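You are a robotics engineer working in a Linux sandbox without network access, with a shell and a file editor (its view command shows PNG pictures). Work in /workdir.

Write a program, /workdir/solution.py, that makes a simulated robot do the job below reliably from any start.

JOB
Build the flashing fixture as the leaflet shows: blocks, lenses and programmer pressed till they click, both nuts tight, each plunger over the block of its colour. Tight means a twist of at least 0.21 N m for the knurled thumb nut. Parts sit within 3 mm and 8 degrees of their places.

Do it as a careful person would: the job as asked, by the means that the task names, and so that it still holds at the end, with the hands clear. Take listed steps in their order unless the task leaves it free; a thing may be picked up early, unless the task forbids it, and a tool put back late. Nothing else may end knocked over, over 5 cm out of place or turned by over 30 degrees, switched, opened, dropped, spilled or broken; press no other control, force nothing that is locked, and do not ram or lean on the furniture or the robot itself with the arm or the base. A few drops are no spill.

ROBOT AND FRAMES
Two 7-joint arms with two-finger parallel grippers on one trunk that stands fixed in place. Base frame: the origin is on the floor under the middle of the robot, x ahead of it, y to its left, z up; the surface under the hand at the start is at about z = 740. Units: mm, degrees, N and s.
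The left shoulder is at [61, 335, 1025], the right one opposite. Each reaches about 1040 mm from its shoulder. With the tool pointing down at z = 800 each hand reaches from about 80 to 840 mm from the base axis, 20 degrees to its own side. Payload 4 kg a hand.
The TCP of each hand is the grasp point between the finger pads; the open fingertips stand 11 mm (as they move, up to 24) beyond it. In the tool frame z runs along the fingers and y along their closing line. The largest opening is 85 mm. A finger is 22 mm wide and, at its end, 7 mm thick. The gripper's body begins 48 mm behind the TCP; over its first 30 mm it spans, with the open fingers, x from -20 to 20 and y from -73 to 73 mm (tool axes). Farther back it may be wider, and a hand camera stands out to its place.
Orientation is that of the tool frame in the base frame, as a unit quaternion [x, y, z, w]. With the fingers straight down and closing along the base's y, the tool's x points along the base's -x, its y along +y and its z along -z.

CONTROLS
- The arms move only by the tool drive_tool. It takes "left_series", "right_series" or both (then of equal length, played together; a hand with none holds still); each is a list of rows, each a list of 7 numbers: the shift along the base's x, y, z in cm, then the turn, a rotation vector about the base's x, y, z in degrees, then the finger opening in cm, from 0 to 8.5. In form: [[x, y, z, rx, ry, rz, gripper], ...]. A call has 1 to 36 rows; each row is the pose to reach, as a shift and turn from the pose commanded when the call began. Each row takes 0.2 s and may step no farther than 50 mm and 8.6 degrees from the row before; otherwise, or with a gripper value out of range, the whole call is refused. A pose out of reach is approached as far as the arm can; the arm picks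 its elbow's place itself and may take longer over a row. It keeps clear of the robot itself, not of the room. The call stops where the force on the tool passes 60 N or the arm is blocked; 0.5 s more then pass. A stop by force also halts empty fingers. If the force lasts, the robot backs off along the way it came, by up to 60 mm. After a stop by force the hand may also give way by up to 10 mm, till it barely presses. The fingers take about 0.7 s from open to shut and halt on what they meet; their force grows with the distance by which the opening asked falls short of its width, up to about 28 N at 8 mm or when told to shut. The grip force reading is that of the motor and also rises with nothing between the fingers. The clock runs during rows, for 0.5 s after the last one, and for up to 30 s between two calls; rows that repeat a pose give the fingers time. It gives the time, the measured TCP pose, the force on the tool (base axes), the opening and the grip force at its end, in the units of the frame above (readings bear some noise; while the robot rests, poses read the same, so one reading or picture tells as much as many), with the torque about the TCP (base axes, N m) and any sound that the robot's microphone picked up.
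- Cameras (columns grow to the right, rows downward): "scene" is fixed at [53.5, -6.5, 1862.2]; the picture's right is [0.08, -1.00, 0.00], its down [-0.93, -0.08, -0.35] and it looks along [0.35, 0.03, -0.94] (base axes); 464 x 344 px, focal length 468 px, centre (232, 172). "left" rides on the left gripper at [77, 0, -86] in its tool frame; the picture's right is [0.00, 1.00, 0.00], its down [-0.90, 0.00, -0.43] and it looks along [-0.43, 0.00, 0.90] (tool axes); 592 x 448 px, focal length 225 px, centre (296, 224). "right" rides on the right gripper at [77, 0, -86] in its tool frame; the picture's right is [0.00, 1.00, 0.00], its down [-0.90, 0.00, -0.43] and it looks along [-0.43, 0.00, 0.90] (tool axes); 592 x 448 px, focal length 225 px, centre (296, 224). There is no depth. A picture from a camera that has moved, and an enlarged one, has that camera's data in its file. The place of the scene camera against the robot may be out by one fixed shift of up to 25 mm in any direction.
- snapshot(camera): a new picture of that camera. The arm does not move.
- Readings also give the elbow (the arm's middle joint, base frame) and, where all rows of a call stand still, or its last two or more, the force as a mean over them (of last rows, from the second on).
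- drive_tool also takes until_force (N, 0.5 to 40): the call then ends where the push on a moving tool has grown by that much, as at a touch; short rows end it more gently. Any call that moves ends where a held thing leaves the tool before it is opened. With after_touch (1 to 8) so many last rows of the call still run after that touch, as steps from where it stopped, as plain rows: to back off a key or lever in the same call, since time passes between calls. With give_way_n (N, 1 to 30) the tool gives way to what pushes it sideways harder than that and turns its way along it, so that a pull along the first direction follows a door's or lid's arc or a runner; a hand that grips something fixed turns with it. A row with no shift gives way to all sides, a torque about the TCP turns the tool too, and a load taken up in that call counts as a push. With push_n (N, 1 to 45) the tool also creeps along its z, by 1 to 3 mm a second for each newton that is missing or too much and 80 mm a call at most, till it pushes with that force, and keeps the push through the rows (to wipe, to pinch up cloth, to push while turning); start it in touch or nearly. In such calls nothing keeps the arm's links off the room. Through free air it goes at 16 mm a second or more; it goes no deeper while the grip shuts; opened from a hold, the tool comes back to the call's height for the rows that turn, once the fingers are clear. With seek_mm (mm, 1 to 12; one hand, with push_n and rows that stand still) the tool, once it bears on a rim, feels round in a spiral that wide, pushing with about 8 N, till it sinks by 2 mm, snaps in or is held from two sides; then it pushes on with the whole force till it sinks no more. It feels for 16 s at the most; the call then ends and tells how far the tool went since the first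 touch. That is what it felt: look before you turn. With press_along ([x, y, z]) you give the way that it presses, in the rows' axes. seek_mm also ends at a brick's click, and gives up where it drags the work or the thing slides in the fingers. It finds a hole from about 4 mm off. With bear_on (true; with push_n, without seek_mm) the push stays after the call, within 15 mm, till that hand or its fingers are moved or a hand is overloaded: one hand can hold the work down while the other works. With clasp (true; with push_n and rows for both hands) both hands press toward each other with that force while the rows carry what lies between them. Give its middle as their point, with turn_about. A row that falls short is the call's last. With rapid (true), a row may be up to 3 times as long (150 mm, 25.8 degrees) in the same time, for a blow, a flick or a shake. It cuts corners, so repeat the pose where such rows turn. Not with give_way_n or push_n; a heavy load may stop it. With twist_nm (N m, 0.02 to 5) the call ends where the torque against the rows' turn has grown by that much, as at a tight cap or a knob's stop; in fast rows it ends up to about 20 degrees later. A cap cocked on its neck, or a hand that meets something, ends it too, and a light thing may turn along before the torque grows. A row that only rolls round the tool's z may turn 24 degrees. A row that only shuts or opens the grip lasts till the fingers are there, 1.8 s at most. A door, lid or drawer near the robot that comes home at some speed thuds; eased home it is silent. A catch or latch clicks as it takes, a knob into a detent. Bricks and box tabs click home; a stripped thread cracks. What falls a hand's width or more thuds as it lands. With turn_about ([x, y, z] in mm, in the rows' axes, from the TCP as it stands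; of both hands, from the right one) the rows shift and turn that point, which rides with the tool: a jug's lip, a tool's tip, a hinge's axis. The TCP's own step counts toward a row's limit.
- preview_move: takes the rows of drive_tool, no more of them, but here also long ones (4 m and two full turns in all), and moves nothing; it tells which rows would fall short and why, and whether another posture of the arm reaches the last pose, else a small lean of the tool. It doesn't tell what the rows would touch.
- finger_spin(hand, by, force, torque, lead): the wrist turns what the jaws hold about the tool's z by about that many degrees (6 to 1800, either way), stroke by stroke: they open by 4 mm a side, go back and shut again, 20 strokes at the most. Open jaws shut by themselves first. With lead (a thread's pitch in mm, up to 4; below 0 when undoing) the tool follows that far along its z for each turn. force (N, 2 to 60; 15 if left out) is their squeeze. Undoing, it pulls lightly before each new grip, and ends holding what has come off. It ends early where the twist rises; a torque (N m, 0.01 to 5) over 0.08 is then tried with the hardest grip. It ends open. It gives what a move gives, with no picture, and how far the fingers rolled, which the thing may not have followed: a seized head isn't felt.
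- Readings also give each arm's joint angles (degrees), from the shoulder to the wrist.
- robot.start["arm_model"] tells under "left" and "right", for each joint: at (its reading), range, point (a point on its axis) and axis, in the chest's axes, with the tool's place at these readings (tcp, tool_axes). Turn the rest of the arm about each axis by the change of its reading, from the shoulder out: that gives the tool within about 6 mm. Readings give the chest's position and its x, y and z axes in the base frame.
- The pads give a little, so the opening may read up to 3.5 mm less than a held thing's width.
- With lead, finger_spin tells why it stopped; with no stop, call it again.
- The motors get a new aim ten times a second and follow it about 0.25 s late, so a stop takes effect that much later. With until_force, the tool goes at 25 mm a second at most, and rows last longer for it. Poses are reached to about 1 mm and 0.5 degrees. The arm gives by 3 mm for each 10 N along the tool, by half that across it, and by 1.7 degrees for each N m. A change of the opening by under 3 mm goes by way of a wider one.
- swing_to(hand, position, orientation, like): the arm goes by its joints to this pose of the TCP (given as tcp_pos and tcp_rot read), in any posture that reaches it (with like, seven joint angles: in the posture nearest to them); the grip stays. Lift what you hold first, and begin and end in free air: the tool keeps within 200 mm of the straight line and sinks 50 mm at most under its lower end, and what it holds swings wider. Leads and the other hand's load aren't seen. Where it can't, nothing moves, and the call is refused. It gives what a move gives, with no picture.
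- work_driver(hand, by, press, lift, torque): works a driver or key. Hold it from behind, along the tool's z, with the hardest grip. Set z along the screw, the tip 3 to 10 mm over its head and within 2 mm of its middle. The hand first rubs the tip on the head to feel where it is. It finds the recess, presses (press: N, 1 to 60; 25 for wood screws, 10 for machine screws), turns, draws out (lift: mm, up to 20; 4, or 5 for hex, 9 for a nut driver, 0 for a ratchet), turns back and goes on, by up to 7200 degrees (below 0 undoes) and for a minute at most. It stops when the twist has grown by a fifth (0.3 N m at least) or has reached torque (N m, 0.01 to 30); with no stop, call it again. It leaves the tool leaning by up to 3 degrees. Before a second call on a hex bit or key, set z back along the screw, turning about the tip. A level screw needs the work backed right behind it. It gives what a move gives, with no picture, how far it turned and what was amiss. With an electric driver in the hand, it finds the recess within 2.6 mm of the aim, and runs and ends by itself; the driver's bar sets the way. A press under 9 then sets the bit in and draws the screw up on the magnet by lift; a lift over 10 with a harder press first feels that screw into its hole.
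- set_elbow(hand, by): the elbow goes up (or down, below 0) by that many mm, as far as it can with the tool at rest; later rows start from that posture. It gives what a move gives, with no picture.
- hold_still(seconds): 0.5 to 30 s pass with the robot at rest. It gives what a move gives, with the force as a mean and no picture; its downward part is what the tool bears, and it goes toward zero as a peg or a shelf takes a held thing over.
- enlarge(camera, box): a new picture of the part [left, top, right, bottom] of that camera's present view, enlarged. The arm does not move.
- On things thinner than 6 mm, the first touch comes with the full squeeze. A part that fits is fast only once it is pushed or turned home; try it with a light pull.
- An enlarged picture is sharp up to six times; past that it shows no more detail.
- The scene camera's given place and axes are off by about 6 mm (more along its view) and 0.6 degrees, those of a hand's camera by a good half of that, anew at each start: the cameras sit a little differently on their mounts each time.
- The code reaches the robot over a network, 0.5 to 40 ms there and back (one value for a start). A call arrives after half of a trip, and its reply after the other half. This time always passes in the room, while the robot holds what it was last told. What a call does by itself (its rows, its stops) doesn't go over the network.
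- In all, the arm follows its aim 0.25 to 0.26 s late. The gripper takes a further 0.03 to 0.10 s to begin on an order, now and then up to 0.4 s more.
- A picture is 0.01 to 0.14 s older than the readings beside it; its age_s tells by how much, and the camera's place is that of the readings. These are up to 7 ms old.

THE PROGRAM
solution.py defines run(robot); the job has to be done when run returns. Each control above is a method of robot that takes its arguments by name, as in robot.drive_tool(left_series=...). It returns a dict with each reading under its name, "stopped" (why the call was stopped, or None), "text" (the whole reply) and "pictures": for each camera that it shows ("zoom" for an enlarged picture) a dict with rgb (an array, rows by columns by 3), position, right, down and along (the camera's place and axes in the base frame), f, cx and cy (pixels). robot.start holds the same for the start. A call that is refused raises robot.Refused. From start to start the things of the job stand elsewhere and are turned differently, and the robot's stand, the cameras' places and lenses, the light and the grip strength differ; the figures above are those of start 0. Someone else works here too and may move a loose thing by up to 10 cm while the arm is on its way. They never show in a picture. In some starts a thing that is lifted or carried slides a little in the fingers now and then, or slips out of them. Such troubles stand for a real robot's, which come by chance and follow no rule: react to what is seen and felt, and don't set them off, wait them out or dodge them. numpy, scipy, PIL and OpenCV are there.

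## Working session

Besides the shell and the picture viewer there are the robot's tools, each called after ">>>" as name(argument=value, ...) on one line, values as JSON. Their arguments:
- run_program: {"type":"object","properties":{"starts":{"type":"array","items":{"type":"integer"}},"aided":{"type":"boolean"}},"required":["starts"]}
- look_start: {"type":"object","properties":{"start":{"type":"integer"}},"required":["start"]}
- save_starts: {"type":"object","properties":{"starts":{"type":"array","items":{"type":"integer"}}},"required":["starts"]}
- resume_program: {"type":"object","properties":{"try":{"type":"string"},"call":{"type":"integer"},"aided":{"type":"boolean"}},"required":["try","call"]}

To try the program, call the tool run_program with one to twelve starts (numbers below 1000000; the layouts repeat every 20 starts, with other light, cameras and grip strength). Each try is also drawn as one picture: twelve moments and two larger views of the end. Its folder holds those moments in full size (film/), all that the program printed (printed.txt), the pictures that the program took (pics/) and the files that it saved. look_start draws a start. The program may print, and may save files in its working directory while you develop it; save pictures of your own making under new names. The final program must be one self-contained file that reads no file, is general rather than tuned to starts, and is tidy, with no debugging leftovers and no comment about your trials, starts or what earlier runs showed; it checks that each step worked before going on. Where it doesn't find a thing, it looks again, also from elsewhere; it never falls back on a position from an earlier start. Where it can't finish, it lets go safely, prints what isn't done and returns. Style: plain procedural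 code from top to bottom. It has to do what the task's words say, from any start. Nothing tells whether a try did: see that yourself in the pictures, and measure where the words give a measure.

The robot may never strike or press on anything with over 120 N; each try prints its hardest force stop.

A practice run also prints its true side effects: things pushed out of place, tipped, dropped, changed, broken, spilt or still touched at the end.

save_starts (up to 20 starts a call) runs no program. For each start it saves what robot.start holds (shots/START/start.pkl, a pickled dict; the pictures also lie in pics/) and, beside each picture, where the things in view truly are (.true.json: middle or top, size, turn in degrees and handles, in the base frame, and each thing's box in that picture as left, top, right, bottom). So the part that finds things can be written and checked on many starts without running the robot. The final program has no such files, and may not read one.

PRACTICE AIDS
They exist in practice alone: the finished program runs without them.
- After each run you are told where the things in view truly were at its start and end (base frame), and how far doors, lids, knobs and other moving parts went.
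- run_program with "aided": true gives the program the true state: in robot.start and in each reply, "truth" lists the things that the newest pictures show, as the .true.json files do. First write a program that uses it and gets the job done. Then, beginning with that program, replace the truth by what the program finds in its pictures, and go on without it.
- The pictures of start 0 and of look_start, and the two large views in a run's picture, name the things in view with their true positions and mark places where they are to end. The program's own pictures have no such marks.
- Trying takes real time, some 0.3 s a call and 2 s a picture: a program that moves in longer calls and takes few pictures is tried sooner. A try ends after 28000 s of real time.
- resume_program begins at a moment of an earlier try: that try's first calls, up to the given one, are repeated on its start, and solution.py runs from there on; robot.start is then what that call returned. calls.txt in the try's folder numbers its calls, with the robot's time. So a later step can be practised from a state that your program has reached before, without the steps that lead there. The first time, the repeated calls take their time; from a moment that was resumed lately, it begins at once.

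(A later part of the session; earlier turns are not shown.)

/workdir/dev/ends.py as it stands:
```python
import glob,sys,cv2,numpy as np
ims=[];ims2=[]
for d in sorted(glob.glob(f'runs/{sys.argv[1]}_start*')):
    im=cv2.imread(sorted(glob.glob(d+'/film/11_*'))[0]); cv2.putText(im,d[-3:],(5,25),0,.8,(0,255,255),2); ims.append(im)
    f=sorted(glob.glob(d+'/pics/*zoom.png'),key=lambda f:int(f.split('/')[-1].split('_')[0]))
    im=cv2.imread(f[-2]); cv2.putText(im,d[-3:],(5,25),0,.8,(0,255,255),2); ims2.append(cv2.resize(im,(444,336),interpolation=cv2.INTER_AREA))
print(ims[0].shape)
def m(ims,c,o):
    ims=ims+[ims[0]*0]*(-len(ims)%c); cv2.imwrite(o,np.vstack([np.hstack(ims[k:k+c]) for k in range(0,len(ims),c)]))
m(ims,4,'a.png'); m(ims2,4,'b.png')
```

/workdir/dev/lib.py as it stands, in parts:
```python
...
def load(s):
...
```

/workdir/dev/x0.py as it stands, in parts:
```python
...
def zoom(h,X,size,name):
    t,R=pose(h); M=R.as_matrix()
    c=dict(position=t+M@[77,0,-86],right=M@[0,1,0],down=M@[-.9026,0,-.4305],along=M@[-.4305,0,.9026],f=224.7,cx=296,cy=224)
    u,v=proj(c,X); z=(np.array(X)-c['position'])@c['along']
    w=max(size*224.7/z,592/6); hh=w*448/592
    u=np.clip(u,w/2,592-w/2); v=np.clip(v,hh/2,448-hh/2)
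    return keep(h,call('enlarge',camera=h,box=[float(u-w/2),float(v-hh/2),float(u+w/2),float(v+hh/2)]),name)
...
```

>>> run_program(starts=[410,411,412,413,414,415,416,417,418,419], aided=false)

```text
start 410: the program ran to its end; ended at 1284 s after 703 calls; force stops 0; side effects: none; picture: runs/026_start410/film.png
truly, at the start (base frame, mm): blue fixture base middle [490.0, 130.0, 798.0], turned -90.0 degrees; brown nest plate middle [440.0, 473.0, 760.0], turned 1.0 degrees; silver bridge bar middle [440.0, 403.0, 761.0], turned 1.0 degrees; short brass bush middle [621.0, 312.0, 748.0], turned 134.0 degrees; long black sleeve middle [390.0, 155.0, 760.0], turned 23.0 degrees; short brass bush middle [335.0, 244.0, 748.0], turned 116.0 degrees; long black sleeve middle [334.0, 160.0, 760.0], turned -167.0 degrees; white nest ring middle [334.0, -179.0, 752.0], turned -77.0 degrees; red plunger middle [293.0, -64.0, 757.0], turned 98.0 degrees; white nest ring middle [371.0, 19.0, 748.0], turned 149.0 degrees; yellow plunger middle [442.0, -65.0, 752.0], turned 71.0 degrees; white nest ring middle [637.0, -337.0, 748.0], turned 32.0 degrees; blue plunger middle [278.0, -155.0, 748.0], turned -155.0 degrees; knurled thumb nut middle [337.0, -368.0, 747.0], turned 179.0 degrees; knurled thumb nut middle [323.0, 90.0, 747.0], turned -11.0 degrees; red probe block middle [480.0, -360.0, 752.0], turned -25.0 degrees
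truly, at the end (base frame, mm): blue fixture base middle [490.0, 130.0, 798.0], turned -90.0 degrees; brown nest plate middle [491.0, 130.0, 784.0], turned -90.0 degrees; silver bridge bar middle [490.0, 130.0, 833.0], turned -90.0 degrees; short brass bush middle [490.0, 245.0, 772.0], turned 118.0 degrees; long black sleeve middle [489.0, 246.0, 808.0], turned 33.0 degrees; short brass bush middle [490.0, 15.0, 772.0], turned 78.0 degrees; long black sleeve middle [490.0, 15.0, 808.0], turned 166.0 degrees; white nest ring middle [491.0, 192.0, 789.0], turned -66.0 degrees; red plunger middle [491.0, 191.0, 826.0], turned -145.0 degrees; white nest ring middle [491.0, 68.0, 789.0], turned 153.0 degrees; yellow plunger middle [491.0, 130.0, 826.0], turned -127.0 degrees; white nest ring middle [491.0, 130.0, 789.0], turned 80.0 degrees; blue plunger middle [491.0, 68.0, 826.0], turned -13.0 degrees; knurled thumb nut middle [490.0, 15.0, 845.0], turned -156.0 degrees; knurled thumb nut middle [490.0, 245.0, 845.0], turned -12.0 degrees; yellow probe block middle [490.0, 130.0, 777.0], turned -89.0 degrees
The yellow block was not grasped; looking for it.
The fixture is built.

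start 411: the program ran to its end; ended at 1108 s after 625 calls; force stops 0; side effects: none; picture: runs/026_start411/film.png
truly, at the start (base frame, mm): blue fixture base middle [488.0, 159.0, 798.0], turned 176.0 degrees; brown nest plate middle [505.0, 487.0, 760.0], turned 0.0 degrees; silver bridge bar middle [505.0, 417.0, 761.0], turned 0.0 degrees; short brass bush middle [602.0, 258.0, 748.0], turned 105.0 degrees; long black sleeve middle [701.0, 354.0, 760.0], turned 131.0 degrees; short brass bush middle [327.0, 268.0, 748.0], turned -142.0 degrees; long black sleeve middle [519.0, 366.0, 764.0], turned -57.0 degrees; white nest ring middle [351.0, 35.0, 748.0], turned 176.0 degrees; red plunger middle [528.0, 13.0, 748.0], turned 106.0 degrees; white nest ring middle [466.0, -68.0, 752.0], turned 137.0 degrees; yellow plunger middle [457.0, 16.0, 748.0], turned 151.0 degrees; white nest ring middle [531.0, -387.0, 748.0], turned -109.0 degrees; blue plunger middle [471.0, -275.0, 756.0], turned -171.0 degrees; knurled thumb nut middle [637.0, 23.0, 747.0], turned 68.0 degrees; knurled thumb nut middle [572.0, -84.0, 751.0], turned 64.0 degrees; red probe block middle [570.0, -251.0, 756.0], turned -47.0 degrees
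truly, at the end (base frame, mm): blue fixture base middle [488.0, 160.0, 798.0], turned 176.0 degrees; brown nest plate middle [489.0, 159.0, 784.0], turned -4.0 degrees; silver bridge bar middle [489.0, 160.0, 833.0], turned -4.0 degrees; short brass bush middle [602.0, 153.0, 772.0], turned 90.0 degrees; long black sleeve middle [374.0, 167.0, 808.0], turned 104.0 degrees; short brass bush middle [374.0, 168.0, 772.0], turned -150.0 degrees; long black sleeve middle [603.0, 153.0, 808.0], turned -75.0 degrees; white nest ring middle [489.0, 159.0, 789.0], turned -164.0 degrees; red plunger middle [551.0, 155.0, 826.0], turned -37.0 degrees; white nest ring middle [551.0, 154.0, 789.0], turned 160.0 degrees; yellow plunger middle [489.0, 160.0, 826.0], turned 81.0 degrees; white nest ring middle [427.0, 164.0, 789.0], turned -60.0 degrees; blue plunger middle [427.0, 164.0, 826.0], turned -139.0 degrees; knurled thumb nut middle [603.0, 152.0, 845.0], turned 70.0 degrees; knurled thumb nut middle [373.0, 167.0, 845.0], turned 97.0 degrees; red probe block middle [550.0, 156.0, 777.0], turned -94.0 degrees
The fixture is built.

start 412: the program ran to its end; ended at 1170 s after 646 calls; force stops 0; side effects: none; picture: runs/026_start412/film.png
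truly, at the start (base frame, mm): blue fixture base middle [436.0, 115.0, 798.0], turned 85.0 degrees; brown nest plate middle [406.0, 494.0, 760.0], turned 0.0 degrees; silver bridge bar middle [406.0, 424.0, 761.0], turned 0.0 degrees; short brass bush middle [569.0, 203.0, 748.0], turned -140.0 degrees; long black sleeve middle [314.0, 247.0, 760.0], turned -40.0 degrees; short brass bush middle [545.0, 266.0, 748.0], turned -41.0 degrees; long black sleeve middle [304.0, 378.0, 764.0], turned -145.0 degrees; white nest ring middle [627.0, -199.0, 748.0], turned 65.0 degrees; red plunger middle [537.0, -358.0, 748.0], turned -89.0 degrees; white nest ring middle [297.0, -151.0, 752.0], turned -112.0 degrees; yellow plunger middle [575.0, 0.0, 748.0], turned 93.0 degrees; white nest ring middle [375.0, -259.0, 752.0], turned 81.0 degrees; blue plunger middle [262.0, -306.0, 748.0], turned -154.0 degrees; knurled thumb nut middle [324.0, 61.0, 747.0], turned 160.0 degrees; knurled thumb nut middle [272.0, -6.0, 747.0], turned -70.0 degrees; red probe block middle [301.0, -66.0, 756.0], turned -169.0 degrees
truly, at the end (base frame, mm): blue fixture base middle [436.0, 115.0, 798.0], turned 85.0 degrees; brown nest plate middle [436.0, 116.0, 784.0], turned -95.0 degrees; silver bridge bar middle [437.0, 116.0, 833.0], turned -95.0 degrees; short brass bush middle [445.0, 230.0, 772.0], turned -123.0 degrees; long black sleeve middle [427.0, 1.0, 808.0], turned -65.0 degrees; short brass bush middle [427.0, 1.0, 772.0], turned -78.0 degrees; long black sleeve middle [446.0, 230.0, 808.0], turned -174.0 degrees; white nest ring middle [432.0, 54.0, 789.0], turned 91.0 degrees; red plunger middle [432.0, 54.0, 826.0], turned -119.0 degrees; white nest ring middle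 [436.0, 116.0, 789.0], turned -102.0 degrees; yellow plunger middle [437.0, 115.0, 826.0], turned -146.0 degrees; white nest ring middle [442.0, 177.0, 789.0], turned 93.0 degrees; blue plunger middle [441.0, 178.0, 826.0], turned -44.0 degrees; knurled thumb nut middle [445.0, 230.0, 845.0], turned -171.0 degrees; knurled thumb nut middle [427.0, 0.0, 845.0], turned -79.0 degrees; red probe block middle [431.0, 53.0, 777.0], turned 175.0 degrees
The fixture is built.

start 413: the program ran to its end; ended at 1354 s after 723 calls; force stops 0; side effects: none; picture: runs/026_start413/film.png
truly, at the start (base frame, mm): blue fixture base middle [440.0, 80.0, 798.0], turned -90.0 degrees; brown nest plate middle [424.0, 432.0, 760.0], turned -1.0 degrees; silver bridge bar middle [423.0, 362.0, 761.0], turned -1.0 degrees; short brass bush middle [329.0, 146.0, 748.0], turned 25.0 degrees; long black sleeve middle [274.0, 187.0, 760.0], turned 168.0 degrees; short brass bush middle [457.0, 299.0, 752.0], turned 27.0 degrees; long black sleeve middle [552.0, 284.0, 764.0], turned 20.0 degrees; white nest ring middle [441.0, -142.0, 752.0], turned -59.0 degrees; red plunger middle [703.0, -178.0, 748.0], turned 121.0 degrees; white nest ring middle [572.0, -10.0, 748.0], turned -47.0 degrees; yellow plunger middle [345.0, 50.0, 748.0], turned 171.0 degrees; white nest ring middle [362.0, -127.0, 752.0], turned -55.0 degrees; blue plunger middle [485.0, -328.0, 756.0], turned -155.0 degrees; knurled thumb nut middle [274.0, -255.0, 751.0], turned 127.0 degrees; knurled thumb nut middle [304.0, -45.0, 747.0], turned -151.0 degrees; red probe block middle [453.0, -248.0, 756.0], turned -147.0 degrees
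truly, at the end (base frame, mm): blue fixture base middle [440.0, 81.0, 798.0], turned -90.0 degrees; brown nest plate middle [441.0, 81.0, 784.0], turned -90.0 degrees; silver bridge bar middle [440.0, 81.0, 833.0], turned -90.0 degrees; short brass bush middle [440.0, -35.0, 772.0], turned 52.0 degrees; long black sleeve middle [440.0, -34.0, 808.0], turned 138.0 degrees; short brass bush middle [440.0, 195.0, 772.0], turned 33.0 degrees; long black sleeve middle [440.0, 195.0, 808.0], turned 2.0 degrees; white nest ring middle [441.0, 81.0, 789.0], turned -44.0 degrees; red plunger middle [439.0, 143.0, 826.0], turned -51.0 degrees; white nest ring middle [440.0, 19.0, 789.0], turned -40.0 degrees; yellow plunger middle [440.0, 81.0, 826.0], turned -116.0 degrees; white nest ring middle [441.0, 142.0, 789.0], turned -44.0 degrees; blue plunger middle [440.0, 18.0, 826.0], turned 152.0 degrees; knurled thumb nut middle [440.0, -34.0, 845.0], turned 62.0 degrees; knurled thumb nut middle [441.0, 196.0, 845.0], turned -134.0 degrees; red probe block middle [440.0, 143.0, 777.0], turned -90.0 degrees
The bush was not grasped; looking for it.
The sleeve is not where it was; looking for it.
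The fixture is built.

start 414: the program ran to its end; ended at 1157 s after 654 calls; force stops 0; side effects: none; picture: runs/026_start414/film.png
truly, at the start (base frame, mm): blue fixture base middle [488.0, 122.0, 798.0], turned -180.0 degrees; brown nest plate middle [479.0, 381.0, 760.0], turned -1.0 degrees; silver bridge bar middle [478.0, 311.0, 761.0], turned -1.0 degrees; short brass bush middle [311.0, 102.0, 748.0], turned -160.0 degrees; long black sleeve middle [559.0, 235.0, 764.0], turned 149.0 degrees; short brass bush middle [387.0, 7.0, 748.0], turned -95.0 degrees; long black sleeve middle [414.0, 226.0, 764.0], turned -5.0 degrees; white nest ring middle [537.0, -111.0, 748.0], turned 50.0 degrees; red plunger middle [620.0, -275.0, 748.0], turned 171.0 degrees; white nest ring middle [558.0, 1.0, 748.0], turned 106.0 degrees; yellow plunger middle [606.0, -392.0, 748.0], turned -76.0 degrees; white nest ring middle [510.0, -411.0, 748.0], turned -147.0 degrees; blue plunger middle [295.0, -182.0, 755.0], turned -116.0 degrees; knurled thumb nut middle [321.0, 19.0, 747.0], turned -116.0 degrees; knurled thumb nut middle [331.0, -349.0, 752.0], turned -120.0 degrees; red probe block middle [464.0, -126.0, 752.0], turned 118.0 degrees
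truly, at the end (base frame, mm): blue fixture base middle [488.0, 122.0, 798.0], turned -180.0 degrees; brown nest plate middle [489.0, 122.0, 784.0], turned 0.0 degrees; silver bridge bar middle [488.0, 122.0, 833.0], turned 0.0 degrees; short brass bush middle [373.0, 122.0, 772.0], turned 115.0 degrees; long black sleeve middle [373.0, 123.0, 808.0], turned 122.0 degrees; short brass bush middle [603.0, 123.0, 772.0], turned -69.0 degrees; long black sleeve middle [603.0, 123.0, 808.0], turned -11.0 degrees; white nest ring middle [489.0, 123.0, 789.0], turned 48.0 degrees; red plunger middle [549.0, 122.0, 826.0], turned -75.0 degrees; white nest ring middle [551.0, 122.0, 789.0], turned 109.0 degrees; yellow plunger middle [487.0, 123.0, 826.0], turned -136.0 degrees; white nest ring middle [426.0, 123.0, 789.0], turned -33.0 degrees; blue plunger middle [425.0, 123.0, 826.0], turned -51.0 degrees; knurled thumb nut middle [603.0, 122.0, 845.0], turned -113.0 degrees; knurled thumb nut middle [373.0, 122.0, 845.0], turned -89.0 degrees; red probe block middle [550.0, 122.0, 777.0], turned 180.0 degrees
The fixture is built.

start 415: the program ran to its end; ended at 1091 s after 637 calls; force stops 0; side effects: none; picture: runs/026_start415/film.png
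truly, at the start (base frame, mm): blue fixture base middle [540.0, 180.0, 798.0], turned -90.0 degrees; brown nest plate middle [505.0, 524.0, 760.0], turned 0.0 degrees; silver bridge bar middle [506.0, 454.0, 761.0], turned 0.0 degrees; short brass bush middle [397.0, 284.0, 748.0], turned -179.0 degrees; long black sleeve middle [641.0, 281.0, 760.0], turned -94.0 degrees; short brass bush middle [658.0, 162.0, 748.0], turned -67.0 degrees; long black sleeve middle [469.0, 632.0, 760.0], turned -30.0 degrees; white nest ring middle [414.0, -21.0, 752.0], turned 82.0 degrees; red plunger middle [367.0, -165.0, 752.0], turned 161.0 degrees; white nest ring middle [658.0, 80.0, 748.0], turned -172.0 degrees; yellow plunger middle [398.0, 53.0, 748.0], turned 160.0 degrees; white nest ring middle [514.0, -75.0, 752.0], turned -56.0 degrees; blue plunger middle [701.0, -267.0, 748.0], turned -118.0 degrees; knurled thumb nut middle [416.0, 195.0, 747.0], turned 179.0 degrees; knurled thumb nut middle [427.0, -87.0, 751.0], turned -99.0 degrees; red probe block middle [468.0, -198.0, 756.0], turned -12.0 degrees
truly, at the end (base frame, mm): blue fixture base middle [540.0, 180.0, 798.0], turned -90.0 degrees; brown nest plate middle [540.0, 180.0, 784.0], turned -90.0 degrees; silver bridge bar middle [540.0, 181.0, 833.0], turned -90.0 degrees; short brass bush middle [540.0, 65.0, 772.0], turned 165.0 degrees; long black sleeve middle [540.0, 66.0, 808.0], turned -112.0 degrees; short brass bush middle [540.0, 295.0, 772.0], turned -59.0 degrees; long black sleeve middle [539.0, 296.0, 808.0], turned -78.0 degrees; white nest ring middle [541.0, 241.0, 789.0], turned 82.0 degrees; red plunger middle [539.0, 243.0, 826.0], turned -2.0 degrees; white nest ring middle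 [540.0, 117.0, 789.0], turned 169.0 degrees; yellow plunger middle [540.0, 181.0, 826.0], turned -10.0 degrees; white nest ring middle [541.0, 180.0, 789.0], turned -54.0 degrees; blue plunger middle [540.0, 118.0, 826.0], turned -146.0 degrees; knurled thumb nut middle [540.0, 65.0, 845.0], turned 150.0 degrees; knurled thumb nut middle [540.0, 295.0, 845.0], turned -76.0 degrees; red probe block middle [540.0, 242.0, 777.0], turned -90.0 degrees
The blue block was not grasped; looking for it.
The fixture is built.

start 416: the program ran to its end; ended at 1184 s after 666 calls; force stops 0; side effects: none; picture: runs/026_start416/film.png
truly, at the start (base frame, mm): blue fixture base middle [540.0, 180.0, 798.0], turned -90.0 degrees; brown nest plate middle [517.0, 559.0, 760.0], turned 1.0 degrees; silver bridge bar middle [519.0, 489.0, 761.0], turned 1.0 degrees; short brass bush middle [660.0, 421.0, 752.0], turned 85.0 degrees; long black sleeve middle [380.0, 281.0, 760.0], turned -78.0 degrees; short brass bush middle [674.0, 253.0, 748.0], turned 148.0 degrees; long black sleeve middle [507.0, 430.0, 764.0], turned -31.0 degrees; white nest ring middle [647.0, 79.0, 748.0], turned -175.0 degrees; red plunger middle [567.0, -244.0, 754.0], turned 45.0 degrees; white nest ring middle [352.0, 56.0, 748.0], turned -135.0 degrees; yellow plunger middle [655.0, -127.0, 758.0], turned 102.0 degrees; white nest ring middle [440.0, -312.0, 748.0], turned 166.0 degrees; blue plunger middle [676.0, -278.0, 748.0], turned 70.0 degrees; knurled thumb nut middle [516.0, -279.0, 747.0], turned 95.0 degrees; knurled thumb nut middle [348.0, 205.0, 747.0], turned 13.0 degrees; red probe block middle [397.0, 177.0, 752.0], turned -157.0 degrees
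truly, at the end (base frame, mm): blue fixture base middle [540.0, 180.0, 798.0], turned -90.0 degrees; brown nest plate middle [539.0, 180.0, 784.0], turned -90.0 degrees; silver bridge bar middle [539.0, 180.0, 833.0], turned -90.0 degrees; short brass bush middle [540.0, 66.0, 772.0], turned 47.0 degrees; long black sleeve middle [539.0, 65.0, 808.0], turned -94.0 degrees; short brass bush middle [540.0, 296.0, 772.0], turned 173.0 degrees; long black sleeve middle [539.0, 295.0, 808.0], turned -44.0 degrees; white nest ring middle [539.0, 179.0, 789.0], turned 171.0 degrees; red plunger middle [540.0, 242.0, 826.0], turned 67.0 degrees; white nest ring middle [540.0, 242.0, 789.0], turned -141.0 degrees; yellow plunger middle [539.0, 180.0, 826.0], turned 174.0 degrees; white nest ring middle [538.0, 118.0, 789.0], turned -146.0 degrees; blue plunger middle [540.0, 118.0, 826.0], turned 176.0 degrees; knurled thumb nut middle [540.0, 65.0, 845.0], turned 106.0 degrees; knurled thumb nut middle [539.0, 295.0, 845.0], turned 16.0 degrees; red probe block middle [540.0, 242.0, 777.0], turned -179.0 degrees
The fixture is built.

start 417: the program ran to its end; ended at 1261 s after 675 calls; force stops 0; side effects: none; picture: runs/026_start417/film.png
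truly, at the start (base frame, mm): blue fixture base middle [490.0, 30.0, 798.0], turned -90.0 degrees; brown nest plate middle [455.0, 387.0, 760.0], turned 0.0 degrees; silver bridge bar middle [455.0, 317.0, 761.0], turned 0.0 degrees; short brass bush middle [278.0, 301.0, 748.0], turned -44.0 degrees; long black sleeve middle [437.0, 266.0, 764.0], turned -90.0 degrees; short brass bush middle [634.0, 233.0, 748.0], turned 58.0 degrees; long black sleeve middle [320.0, 118.0, 760.0], turned -64.0 degrees; white nest ring middle [378.0, -13.0, 748.0], turned -24.0 degrees; red plunger middle [648.0, -298.0, 748.0], turned -21.0 degrees; white nest ring middle [478.0, -357.0, 752.0], turned 147.0 degrees; yellow plunger middle [295.0, 54.0, 748.0], turned -150.0 degrees; white nest ring middle [388.0, -195.0, 752.0], turned -125.0 degrees; blue plunger middle [557.0, -390.0, 757.0], turned 165.0 degrees; knurled thumb nut middle [320.0, -107.0, 747.0], turned -131.0 degrees; knurled thumb nut middle [607.0, -83.0, 747.0], turned 74.0 degrees; red probe block middle [273.0, -297.0, 752.0], turned 31.0 degrees
truly, at the end (base frame, mm): blue fixture base middle [490.0, 30.0, 798.0], turned -90.0 degrees; brown nest plate middle [489.0, 31.0, 784.0], turned -90.0 degrees; silver bridge bar middle [490.0, 30.0, 833.0], turned -90.0 degrees; short brass bush middle [490.0, 146.0, 772.0], turned 3.0 degrees; long black sleeve middle [490.0, 146.0, 808.0], turned -103.0 degrees; short brass bush middle [489.0, -84.0, 772.0], turned 20.0 degrees; long black sleeve middle [489.0, -84.0, 808.0], turned -91.0 degrees; white nest ring middle [490.0, -30.0, 789.0], turned -4.0 degrees; red plunger middle [489.0, 92.0, 826.0], turned 48.0 degrees; white nest ring middle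 [489.0, 93.0, 789.0], turned -171.0 degrees; yellow plunger middle [489.0, 30.0, 826.0], turned -163.0 degrees; white nest ring middle [489.0, 31.0, 789.0], turned -106.0 degrees; blue plunger middle [489.0, -32.0, 826.0], turned -25.0 degrees; knurled thumb nut middle [490.0, 145.0, 845.0], turned -125.0 degrees; knurled thumb nut middle [489.0, -85.0, 845.0], turned 60.0 degrees; red probe block middle [490.0, 92.0, 777.0], turned -1.0 degrees
The ring was not grasped; looking for it.
The fixture is built.

start 418: the program ran to its end; ended at 1280 s after 700 calls; force stops 0; side effects: none; picture: runs/026_start418/film.png
truly, at the start (base frame, mm): blue fixture base middle [490.0, -20.0, 798.0], turned -90.0 degrees; brown nest plate middle [440.0, 354.0, 760.0], turned 3.0 degrees; silver bridge bar middle [443.0, 284.0, 761.0], turned 3.0 degrees; short brass bush middle [291.0, 112.0, 748.0], turned 54.0 degrees; long black sleeve middle [286.0, -6.0, 760.0], turned 117.0 degrees; short brass bush middle [633.0, -17.0, 748.0], turned -154.0 degrees; long black sleeve middle [576.0, -92.0, 760.0], turned -72.0 degrees; white nest ring middle [373.0, -55.0, 748.0], turned 136.0 degrees; red plunger middle [617.0, -313.0, 754.0], turned 36.0 degrees; white nest ring middle [289.0, -152.0, 748.0], turned -90.0 degrees; yellow plunger middle [539.0, -417.0, 756.0], turned -162.0 degrees; white nest ring middle [476.0, -394.0, 752.0], turned -57.0 degrees; blue plunger middle [311.0, -362.0, 756.0], turned 48.0 degrees; knurled thumb nut middle [279.0, -244.0, 747.0], turned 19.0 degrees; knurled thumb nut middle [584.0, -145.0, 747.0], turned 113.0 degrees; red probe block middle [359.0, -214.0, 756.0], turned -102.0 degrees
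truly, at the end (base frame, mm): blue fixture base middle [490.0, -20.0, 798.0], turned -90.0 degrees; brown nest plate middle [490.0, -20.0, 784.0], turned -90.0 degrees; silver bridge bar middle [490.0, -20.0, 833.0], turned -90.0 degrees; short brass bush middle [490.0, 95.0, 772.0], turned 24.0 degrees; long black sleeve middle [490.0, 95.0, 808.0], turned 149.0 degrees; short brass bush middle [490.0, -135.0, 772.0], turned 166.0 degrees; long black sleeve middle [490.0, -135.0, 808.0], turned -75.0 degrees; white nest ring middle [490.0, -21.0, 789.0], turned 151.0 degrees; red plunger middle [490.0, 42.0, 826.0], turned 163.0 degrees; white nest ring middle [489.0, -83.0, 789.0], turned -62.0 degrees; yellow plunger middle [490.0, -20.0, 826.0], turned 109.0 degrees; white nest ring middle [491.0, 42.0, 789.0], turned 1.0 degrees; blue plunger middle [491.0, -82.0, 826.0], turned 103.0 degrees; knurled thumb nut middle [490.0, -135.0, 845.0], turned -48.0 degrees; knurled thumb nut middle [490.0, 95.0, 845.0], turned 109.0 degrees; red probe block middle [490.0, 42.0, 777.0], turned -90.0 degrees
The bush is not where it was; looking for it.
The fixture is built.

start 419: the program ran to its end; ended at 1103 s after 626 calls; force stops 0; side effects: none; picture: runs/026_start419/film.png
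truly, at the start (base frame, mm): blue fixture base middle [440.0, 30.0, 798.0], turned -90.0 degrees; brown nest plate middle [405.0, 387.0, 760.0], turned 0.0 degrees; silver bridge bar middle [405.0, 317.0, 761.0], turned 0.0 degrees; short brass bush middle [395.0, 509.0, 748.0], turned -37.0 degrees; long black sleeve middle [354.0, 275.0, 764.0], turned -59.0 degrees; short brass bush middle [583.0, 234.0, 748.0], turned 131.0 degrees; long black sleeve middle [532.0, 187.0, 760.0], turned -96.0 degrees; white nest ring middle [566.0, -404.0, 750.0], turned -112.0 degrees; red plunger middle [340.0, -277.0, 752.0], turned 91.0 degrees; white nest ring middle [453.0, -265.0, 752.0], turned -90.0 degrees; yellow plunger middle [245.0, -280.0, 756.0], turned 85.0 degrees; white nest ring middle [471.0, -181.0, 752.0], turned -144.0 degrees; blue plunger middle [316.0, -20.0, 748.0], turned -31.0 degrees; knurled thumb nut middle [234.0, -160.0, 747.0], turned -146.0 degrees; knurled thumb nut middle [380.0, -366.0, 751.0], turned -178.0 degrees; red probe block middle [314.0, -443.0, 752.0], turned 10.0 degrees
truly, at the end (base frame, mm): blue fixture base middle [440.0, 30.0, 798.0], turned -90.0 degrees; brown nest plate middle [439.0, 30.0, 784.0], turned -91.0 degrees; silver bridge bar middle [440.0, 30.0, 833.0], turned -90.0 degrees; short brass bush middle [441.0, 146.0, 772.0], turned -81.0 degrees; long black sleeve middle [439.0, -84.0, 808.0], turned -96.0 degrees; short brass bush middle [439.0, -84.0, 772.0], turned 47.0 degrees; long black sleeve middle [441.0, 145.0, 808.0], turned -111.0 degrees; white nest ring middle [439.0, -31.0, 789.0], turned 7.0 degrees; red plunger middle [441.0, 92.0, 826.0], turned -147.0 degrees; white nest ring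 middle [441.0, 92.0, 789.0], turned -59.0 degrees; yellow plunger middle [440.0, 31.0, 826.0], turned 63.0 degrees; white nest ring middle [440.0, 31.0, 789.0], turned -106.0 degrees; blue plunger middle [440.0, -32.0, 826.0], turned 129.0 degrees; knurled thumb nut middle [441.0, 145.0, 845.0], turned 169.0 degrees; knurled thumb nut middle [439.0, -85.0, 845.0], turned -79.0 degrees; red probe block middle [440.0, 92.0, 777.0], turned 90.0 degrees
The fixture is built.
```

```bash
cd /workdir; python3 dev/ends.py 026; cat runs/026_start410/pics/$(ls runs/026_start410/pics | grep zoom.json | sort -n | sed -n 25p); ls runs/026_start410/pics | sort -n | grep png | tr '\n' ' ' | cut -c1-900; sed -n 60,130p runs/026_start410/calls.txt | awk '{printf "%s:%s ",$1,substr($4,1,1)}'
```

```text
(400, 640, 3)
{"position": [551.6, -393.4, 858.5], "right": [-0.4216, -0.9068, 0.0001], "down": [-0.8167, 0.3798, 0.4344], "along": [-0.3939, 0.183, -0.9007], "f": 1183.4, "cx": 282.3, "cy": -27.8, "age_s": 0.037}000_left.png 000_right.png 000_scene.png 009_zoom.png 013_zoom.png 016_zoom.png 020_zoom.png 023_zoom.png 027_zoom.png 032_zoom.png 036_zoom.png 039_zoom.png 043_zoom.png 046_zoom.png 050_zoom.png 054_zoom.png 058_zoom.png 063_zoom.png 067_zoom.png 073_zoom.png 077_zoom.png 081_zoom.png 085_zoom.png 089_zoom.png 092_zoom.png 096_zoom.png 101_zoom.png 106_zoom.png 110_zoom.png 111_zoom.png 119_zoom.png 123_zoom.png 131_zoom.png 134_zoom.png 137_zoom.png 141_zoom.png 144_zoom.png 148_zoom.png 153_zoom.png 154_zoom.png 162_zoom.png 165_zoom.png 169_zoom.png 174_zoom.png 175_zoom.png 182_zoom.png 186_zoom.png 190_zoom.png 194_zoom.png 202_zoom.png 205_zoom.png 209_zoom.png 212_zoom.png 216_zoom.png 221_zoom.png 222_zoom.png 229_zoom.png 234_zoom.png 238_zoom.png 242_zoom.png 243_zoom.png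 251_zoom.png 254_zoom.png 258_zoom.png 262_zoom.png 263_zoom.png 271_zoom.png 274_zoom.png 279_zoom.png 2
60:h 61:e 62:d 63:s 64:h 65:e 66:d 67:h 68:e 69:d 70:h 71:e 72:d 73:h 74:e 75:d 76:h 77:e 78:d 79:d 80:h 81:e 82:d 83:d 84:h 85:e 86:d 87:d 88:h 89:e 90:e 91:d 92:d 93:d 94:d 95:d 96:h 97:e 98:d 99:h 100:e 101:d 102:d 103:d 104:d 105:d 106:h 107:e 108:d 109:h 110:e 111:d 112:h 113:e 114:d 115:h 116:e 117:d 118:h 119:e 120:d 121:d 122:h 123:e 124:d 125:d 126:h 127:e 128:e 129:d 130:d 
```

View /workdir/a.png

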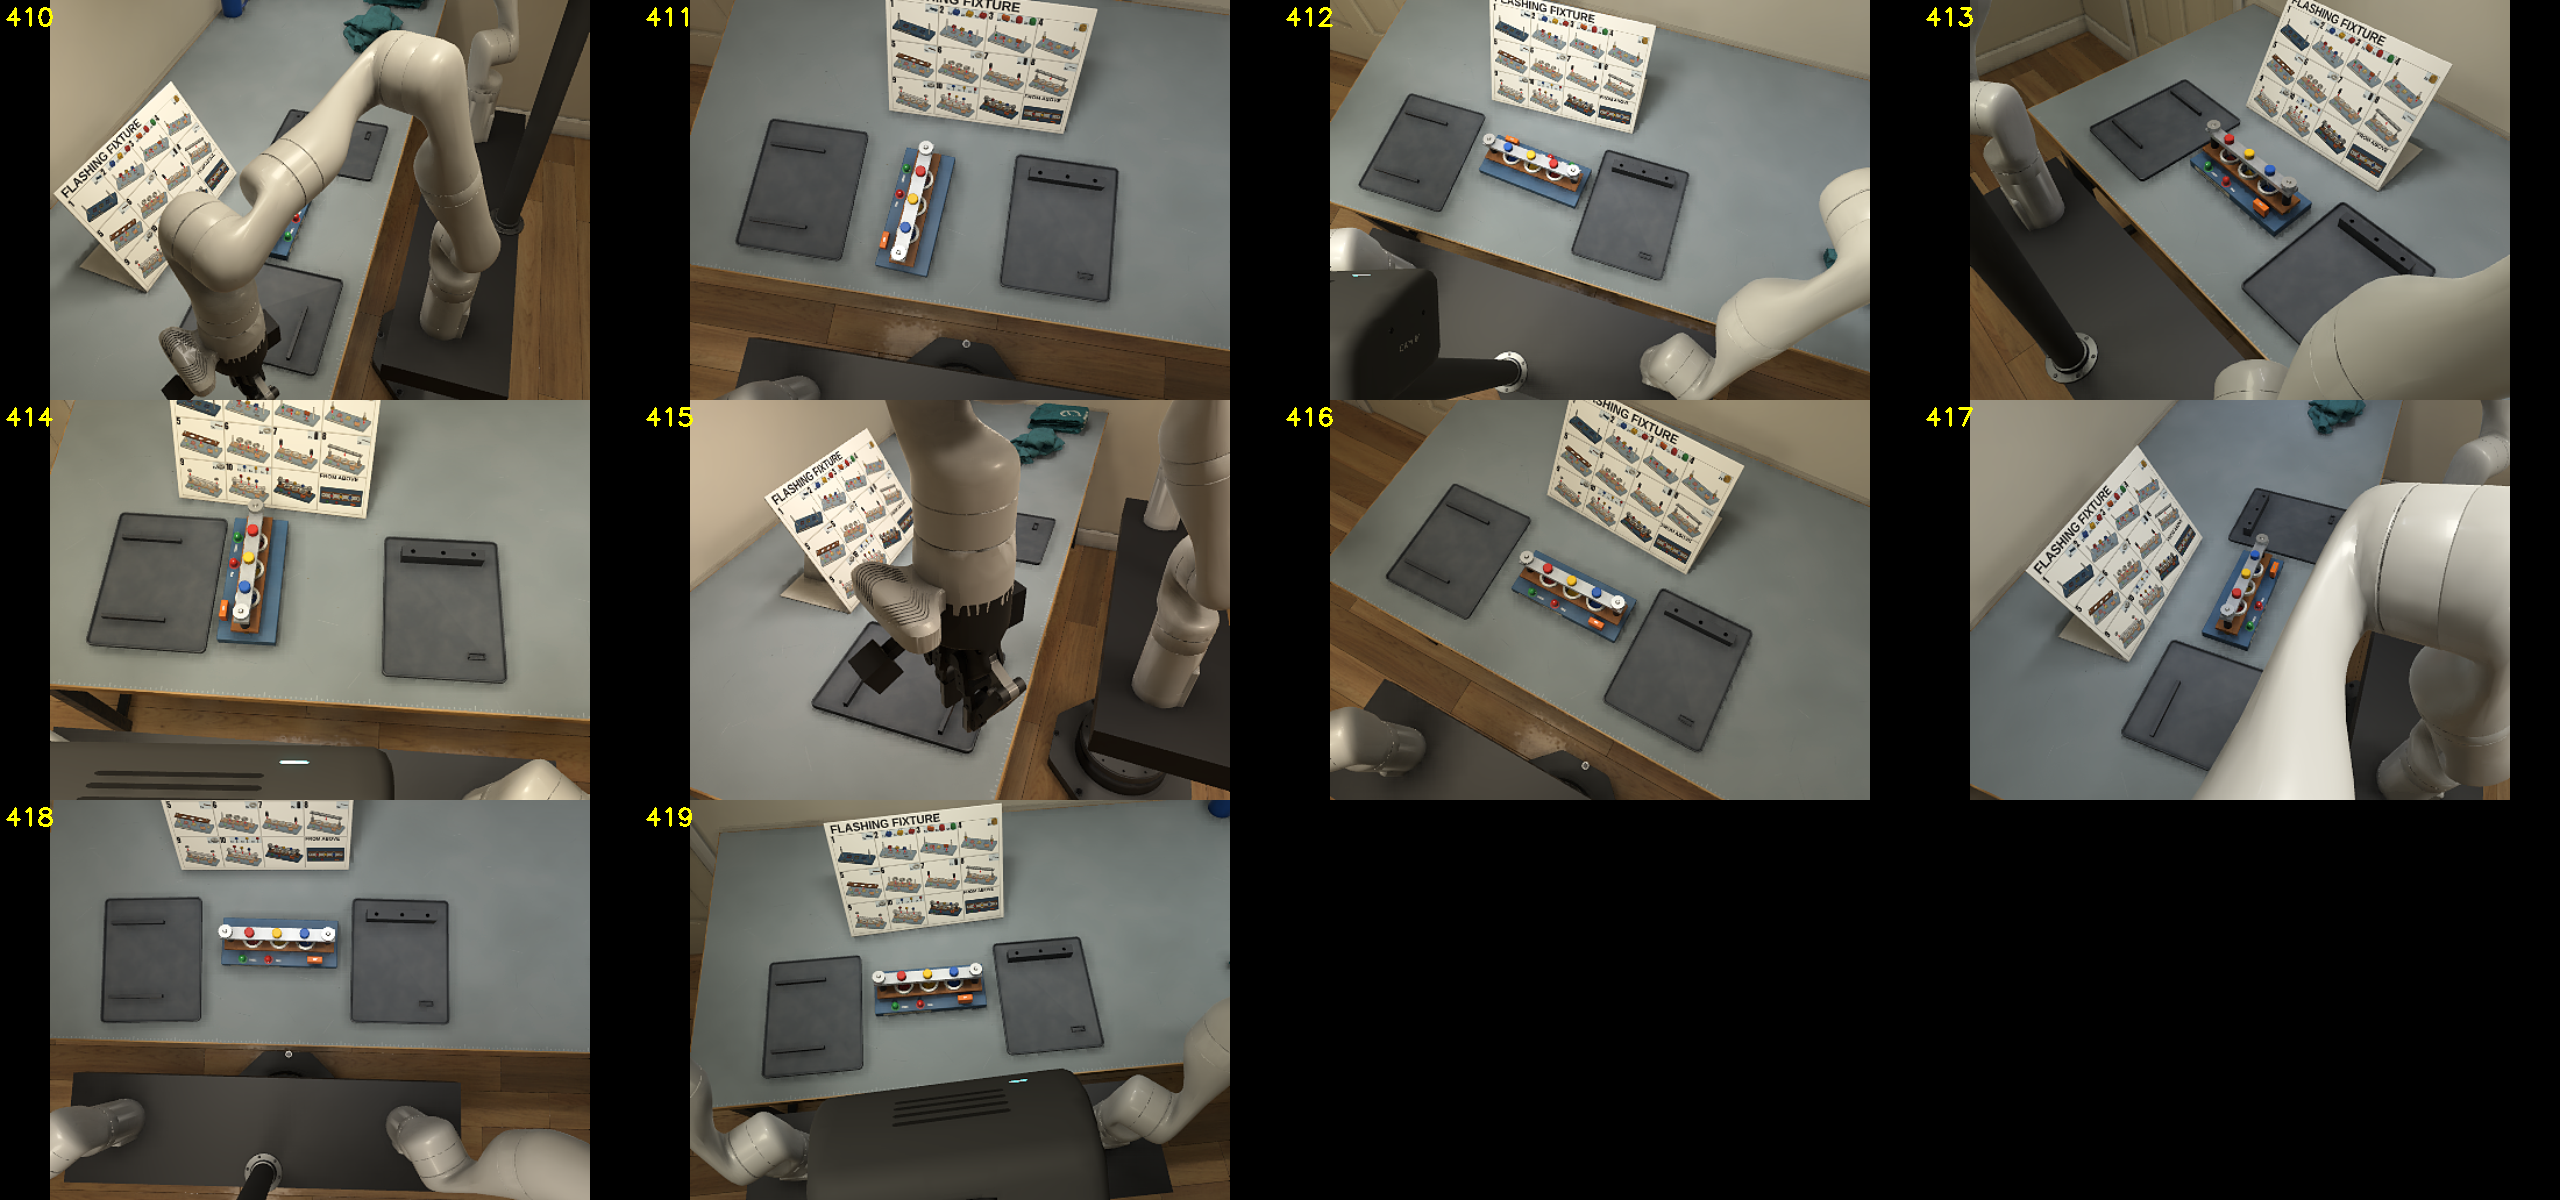

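```bash
cd /workdir; cat > /tmp/v.py <<'EOF'
import glob,cv2,json,numpy as np
def pics(s): return sorted(glob.glob(f'runs/026_start{s}/pics/*zoom.png'),key=lambda f:int(f.split('/')[-1].split('_')[0]))
def tile(f,t,size=(355,269)):
    im=cv2.resize(cv2.imread(f),size,interpolation=cv2.INTER_AREA); cv2.putText(im,t,(5,20),0,.6,(0,255,255),2); return im
def m(ims,c,o):
    ims=ims+[ims[0]*0]*(-len(ims)%c); cv2.imwrite(o,np.vstack([np.hstack(ims[k:k+c]) for k in range(0,len(ims),c)]))
ims=[]
for s in (410,415):
    W=[f for f in pics(s) if json.load(open(f[:-3]+'json'))['f']<420]
    ims+=[tile(f,f'{s} {f.split("/")[-1][:3]}',(444,336)) for f in W[-3:]]
    ims+=[tile(sorted(glob.glob(f'runs/026_start{s}/film/*'))[-2],f'{s} film',(444,336))]
m(ims,4,'a.png')
ims=[]
for s in (410,413,415,417,418):
    P=pics(s); J=[json.load(open(f[:-3]+'json')) for f in P]
    ks=[k for k in range(21,len(P)) if abs(J[k]['position'][2]-1090)<45 and 400<J[k]['f']<560 and J[k]['along'][2]<-.85]
    print(s,[(k,P[k].split('/')[-1][:3],round(J[k]['f']),round(J[k]['position'][2])) for k in range(20,len(P)) if J[k]['position'][2]>1045])
EOF
python3 /tmp/v.py
```

```text
410 [(29, '131', 426, 1091)]
413 [(56, '262', 452, 1091), (65, '296', 425, 1090)]
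415 [(31, '141', 423, 1089)]
417 [(71, '315', 405, 1091), (109, '533', 236, 1090), (141, '726', 1062, 1045)]
418 [(56, '243', 443, 1090), (123, '660', 1073, 1046), (145, '750', 1073, 1045)]
```

View /workdir/a.png

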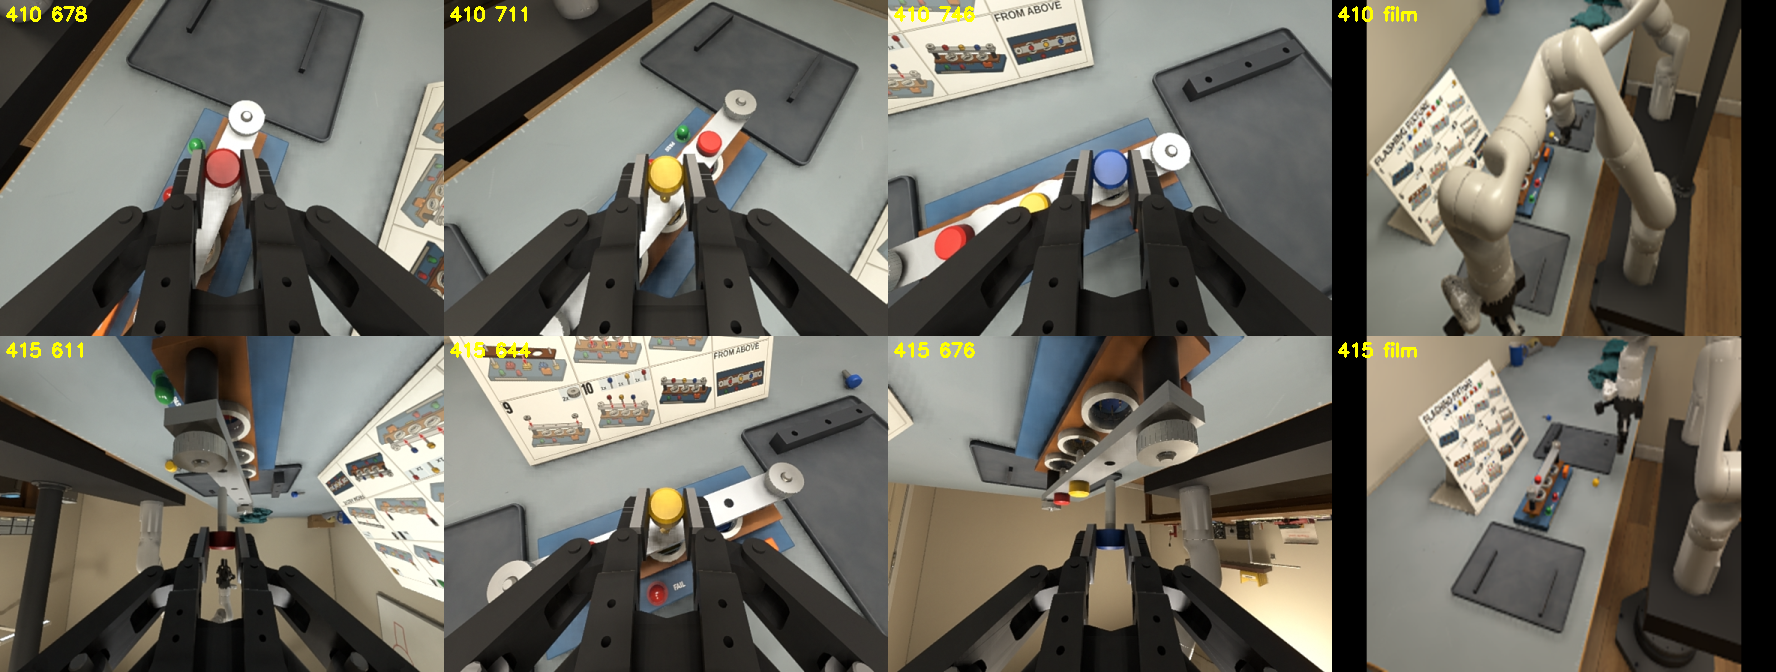

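```bash
cd /workdir; cat > /tmp/v2.py <<'EOF'
exec(open('/tmp/v.py').read().split('ims=[]')[0])
ims=[]
for s,k in ((410,29),(413,56),(413,65),(415,31),(417,71),(418,56)):
    P=pics(s); ims+=[tile(P[j],f'{s} {P[j].split("/")[-1][:3]}',(296,224)) for j in (k-2,k-1,k)]
m(ims,6,'a.png')
EOF
python3 /tmp/v2.py
```

```text
(no output)
```

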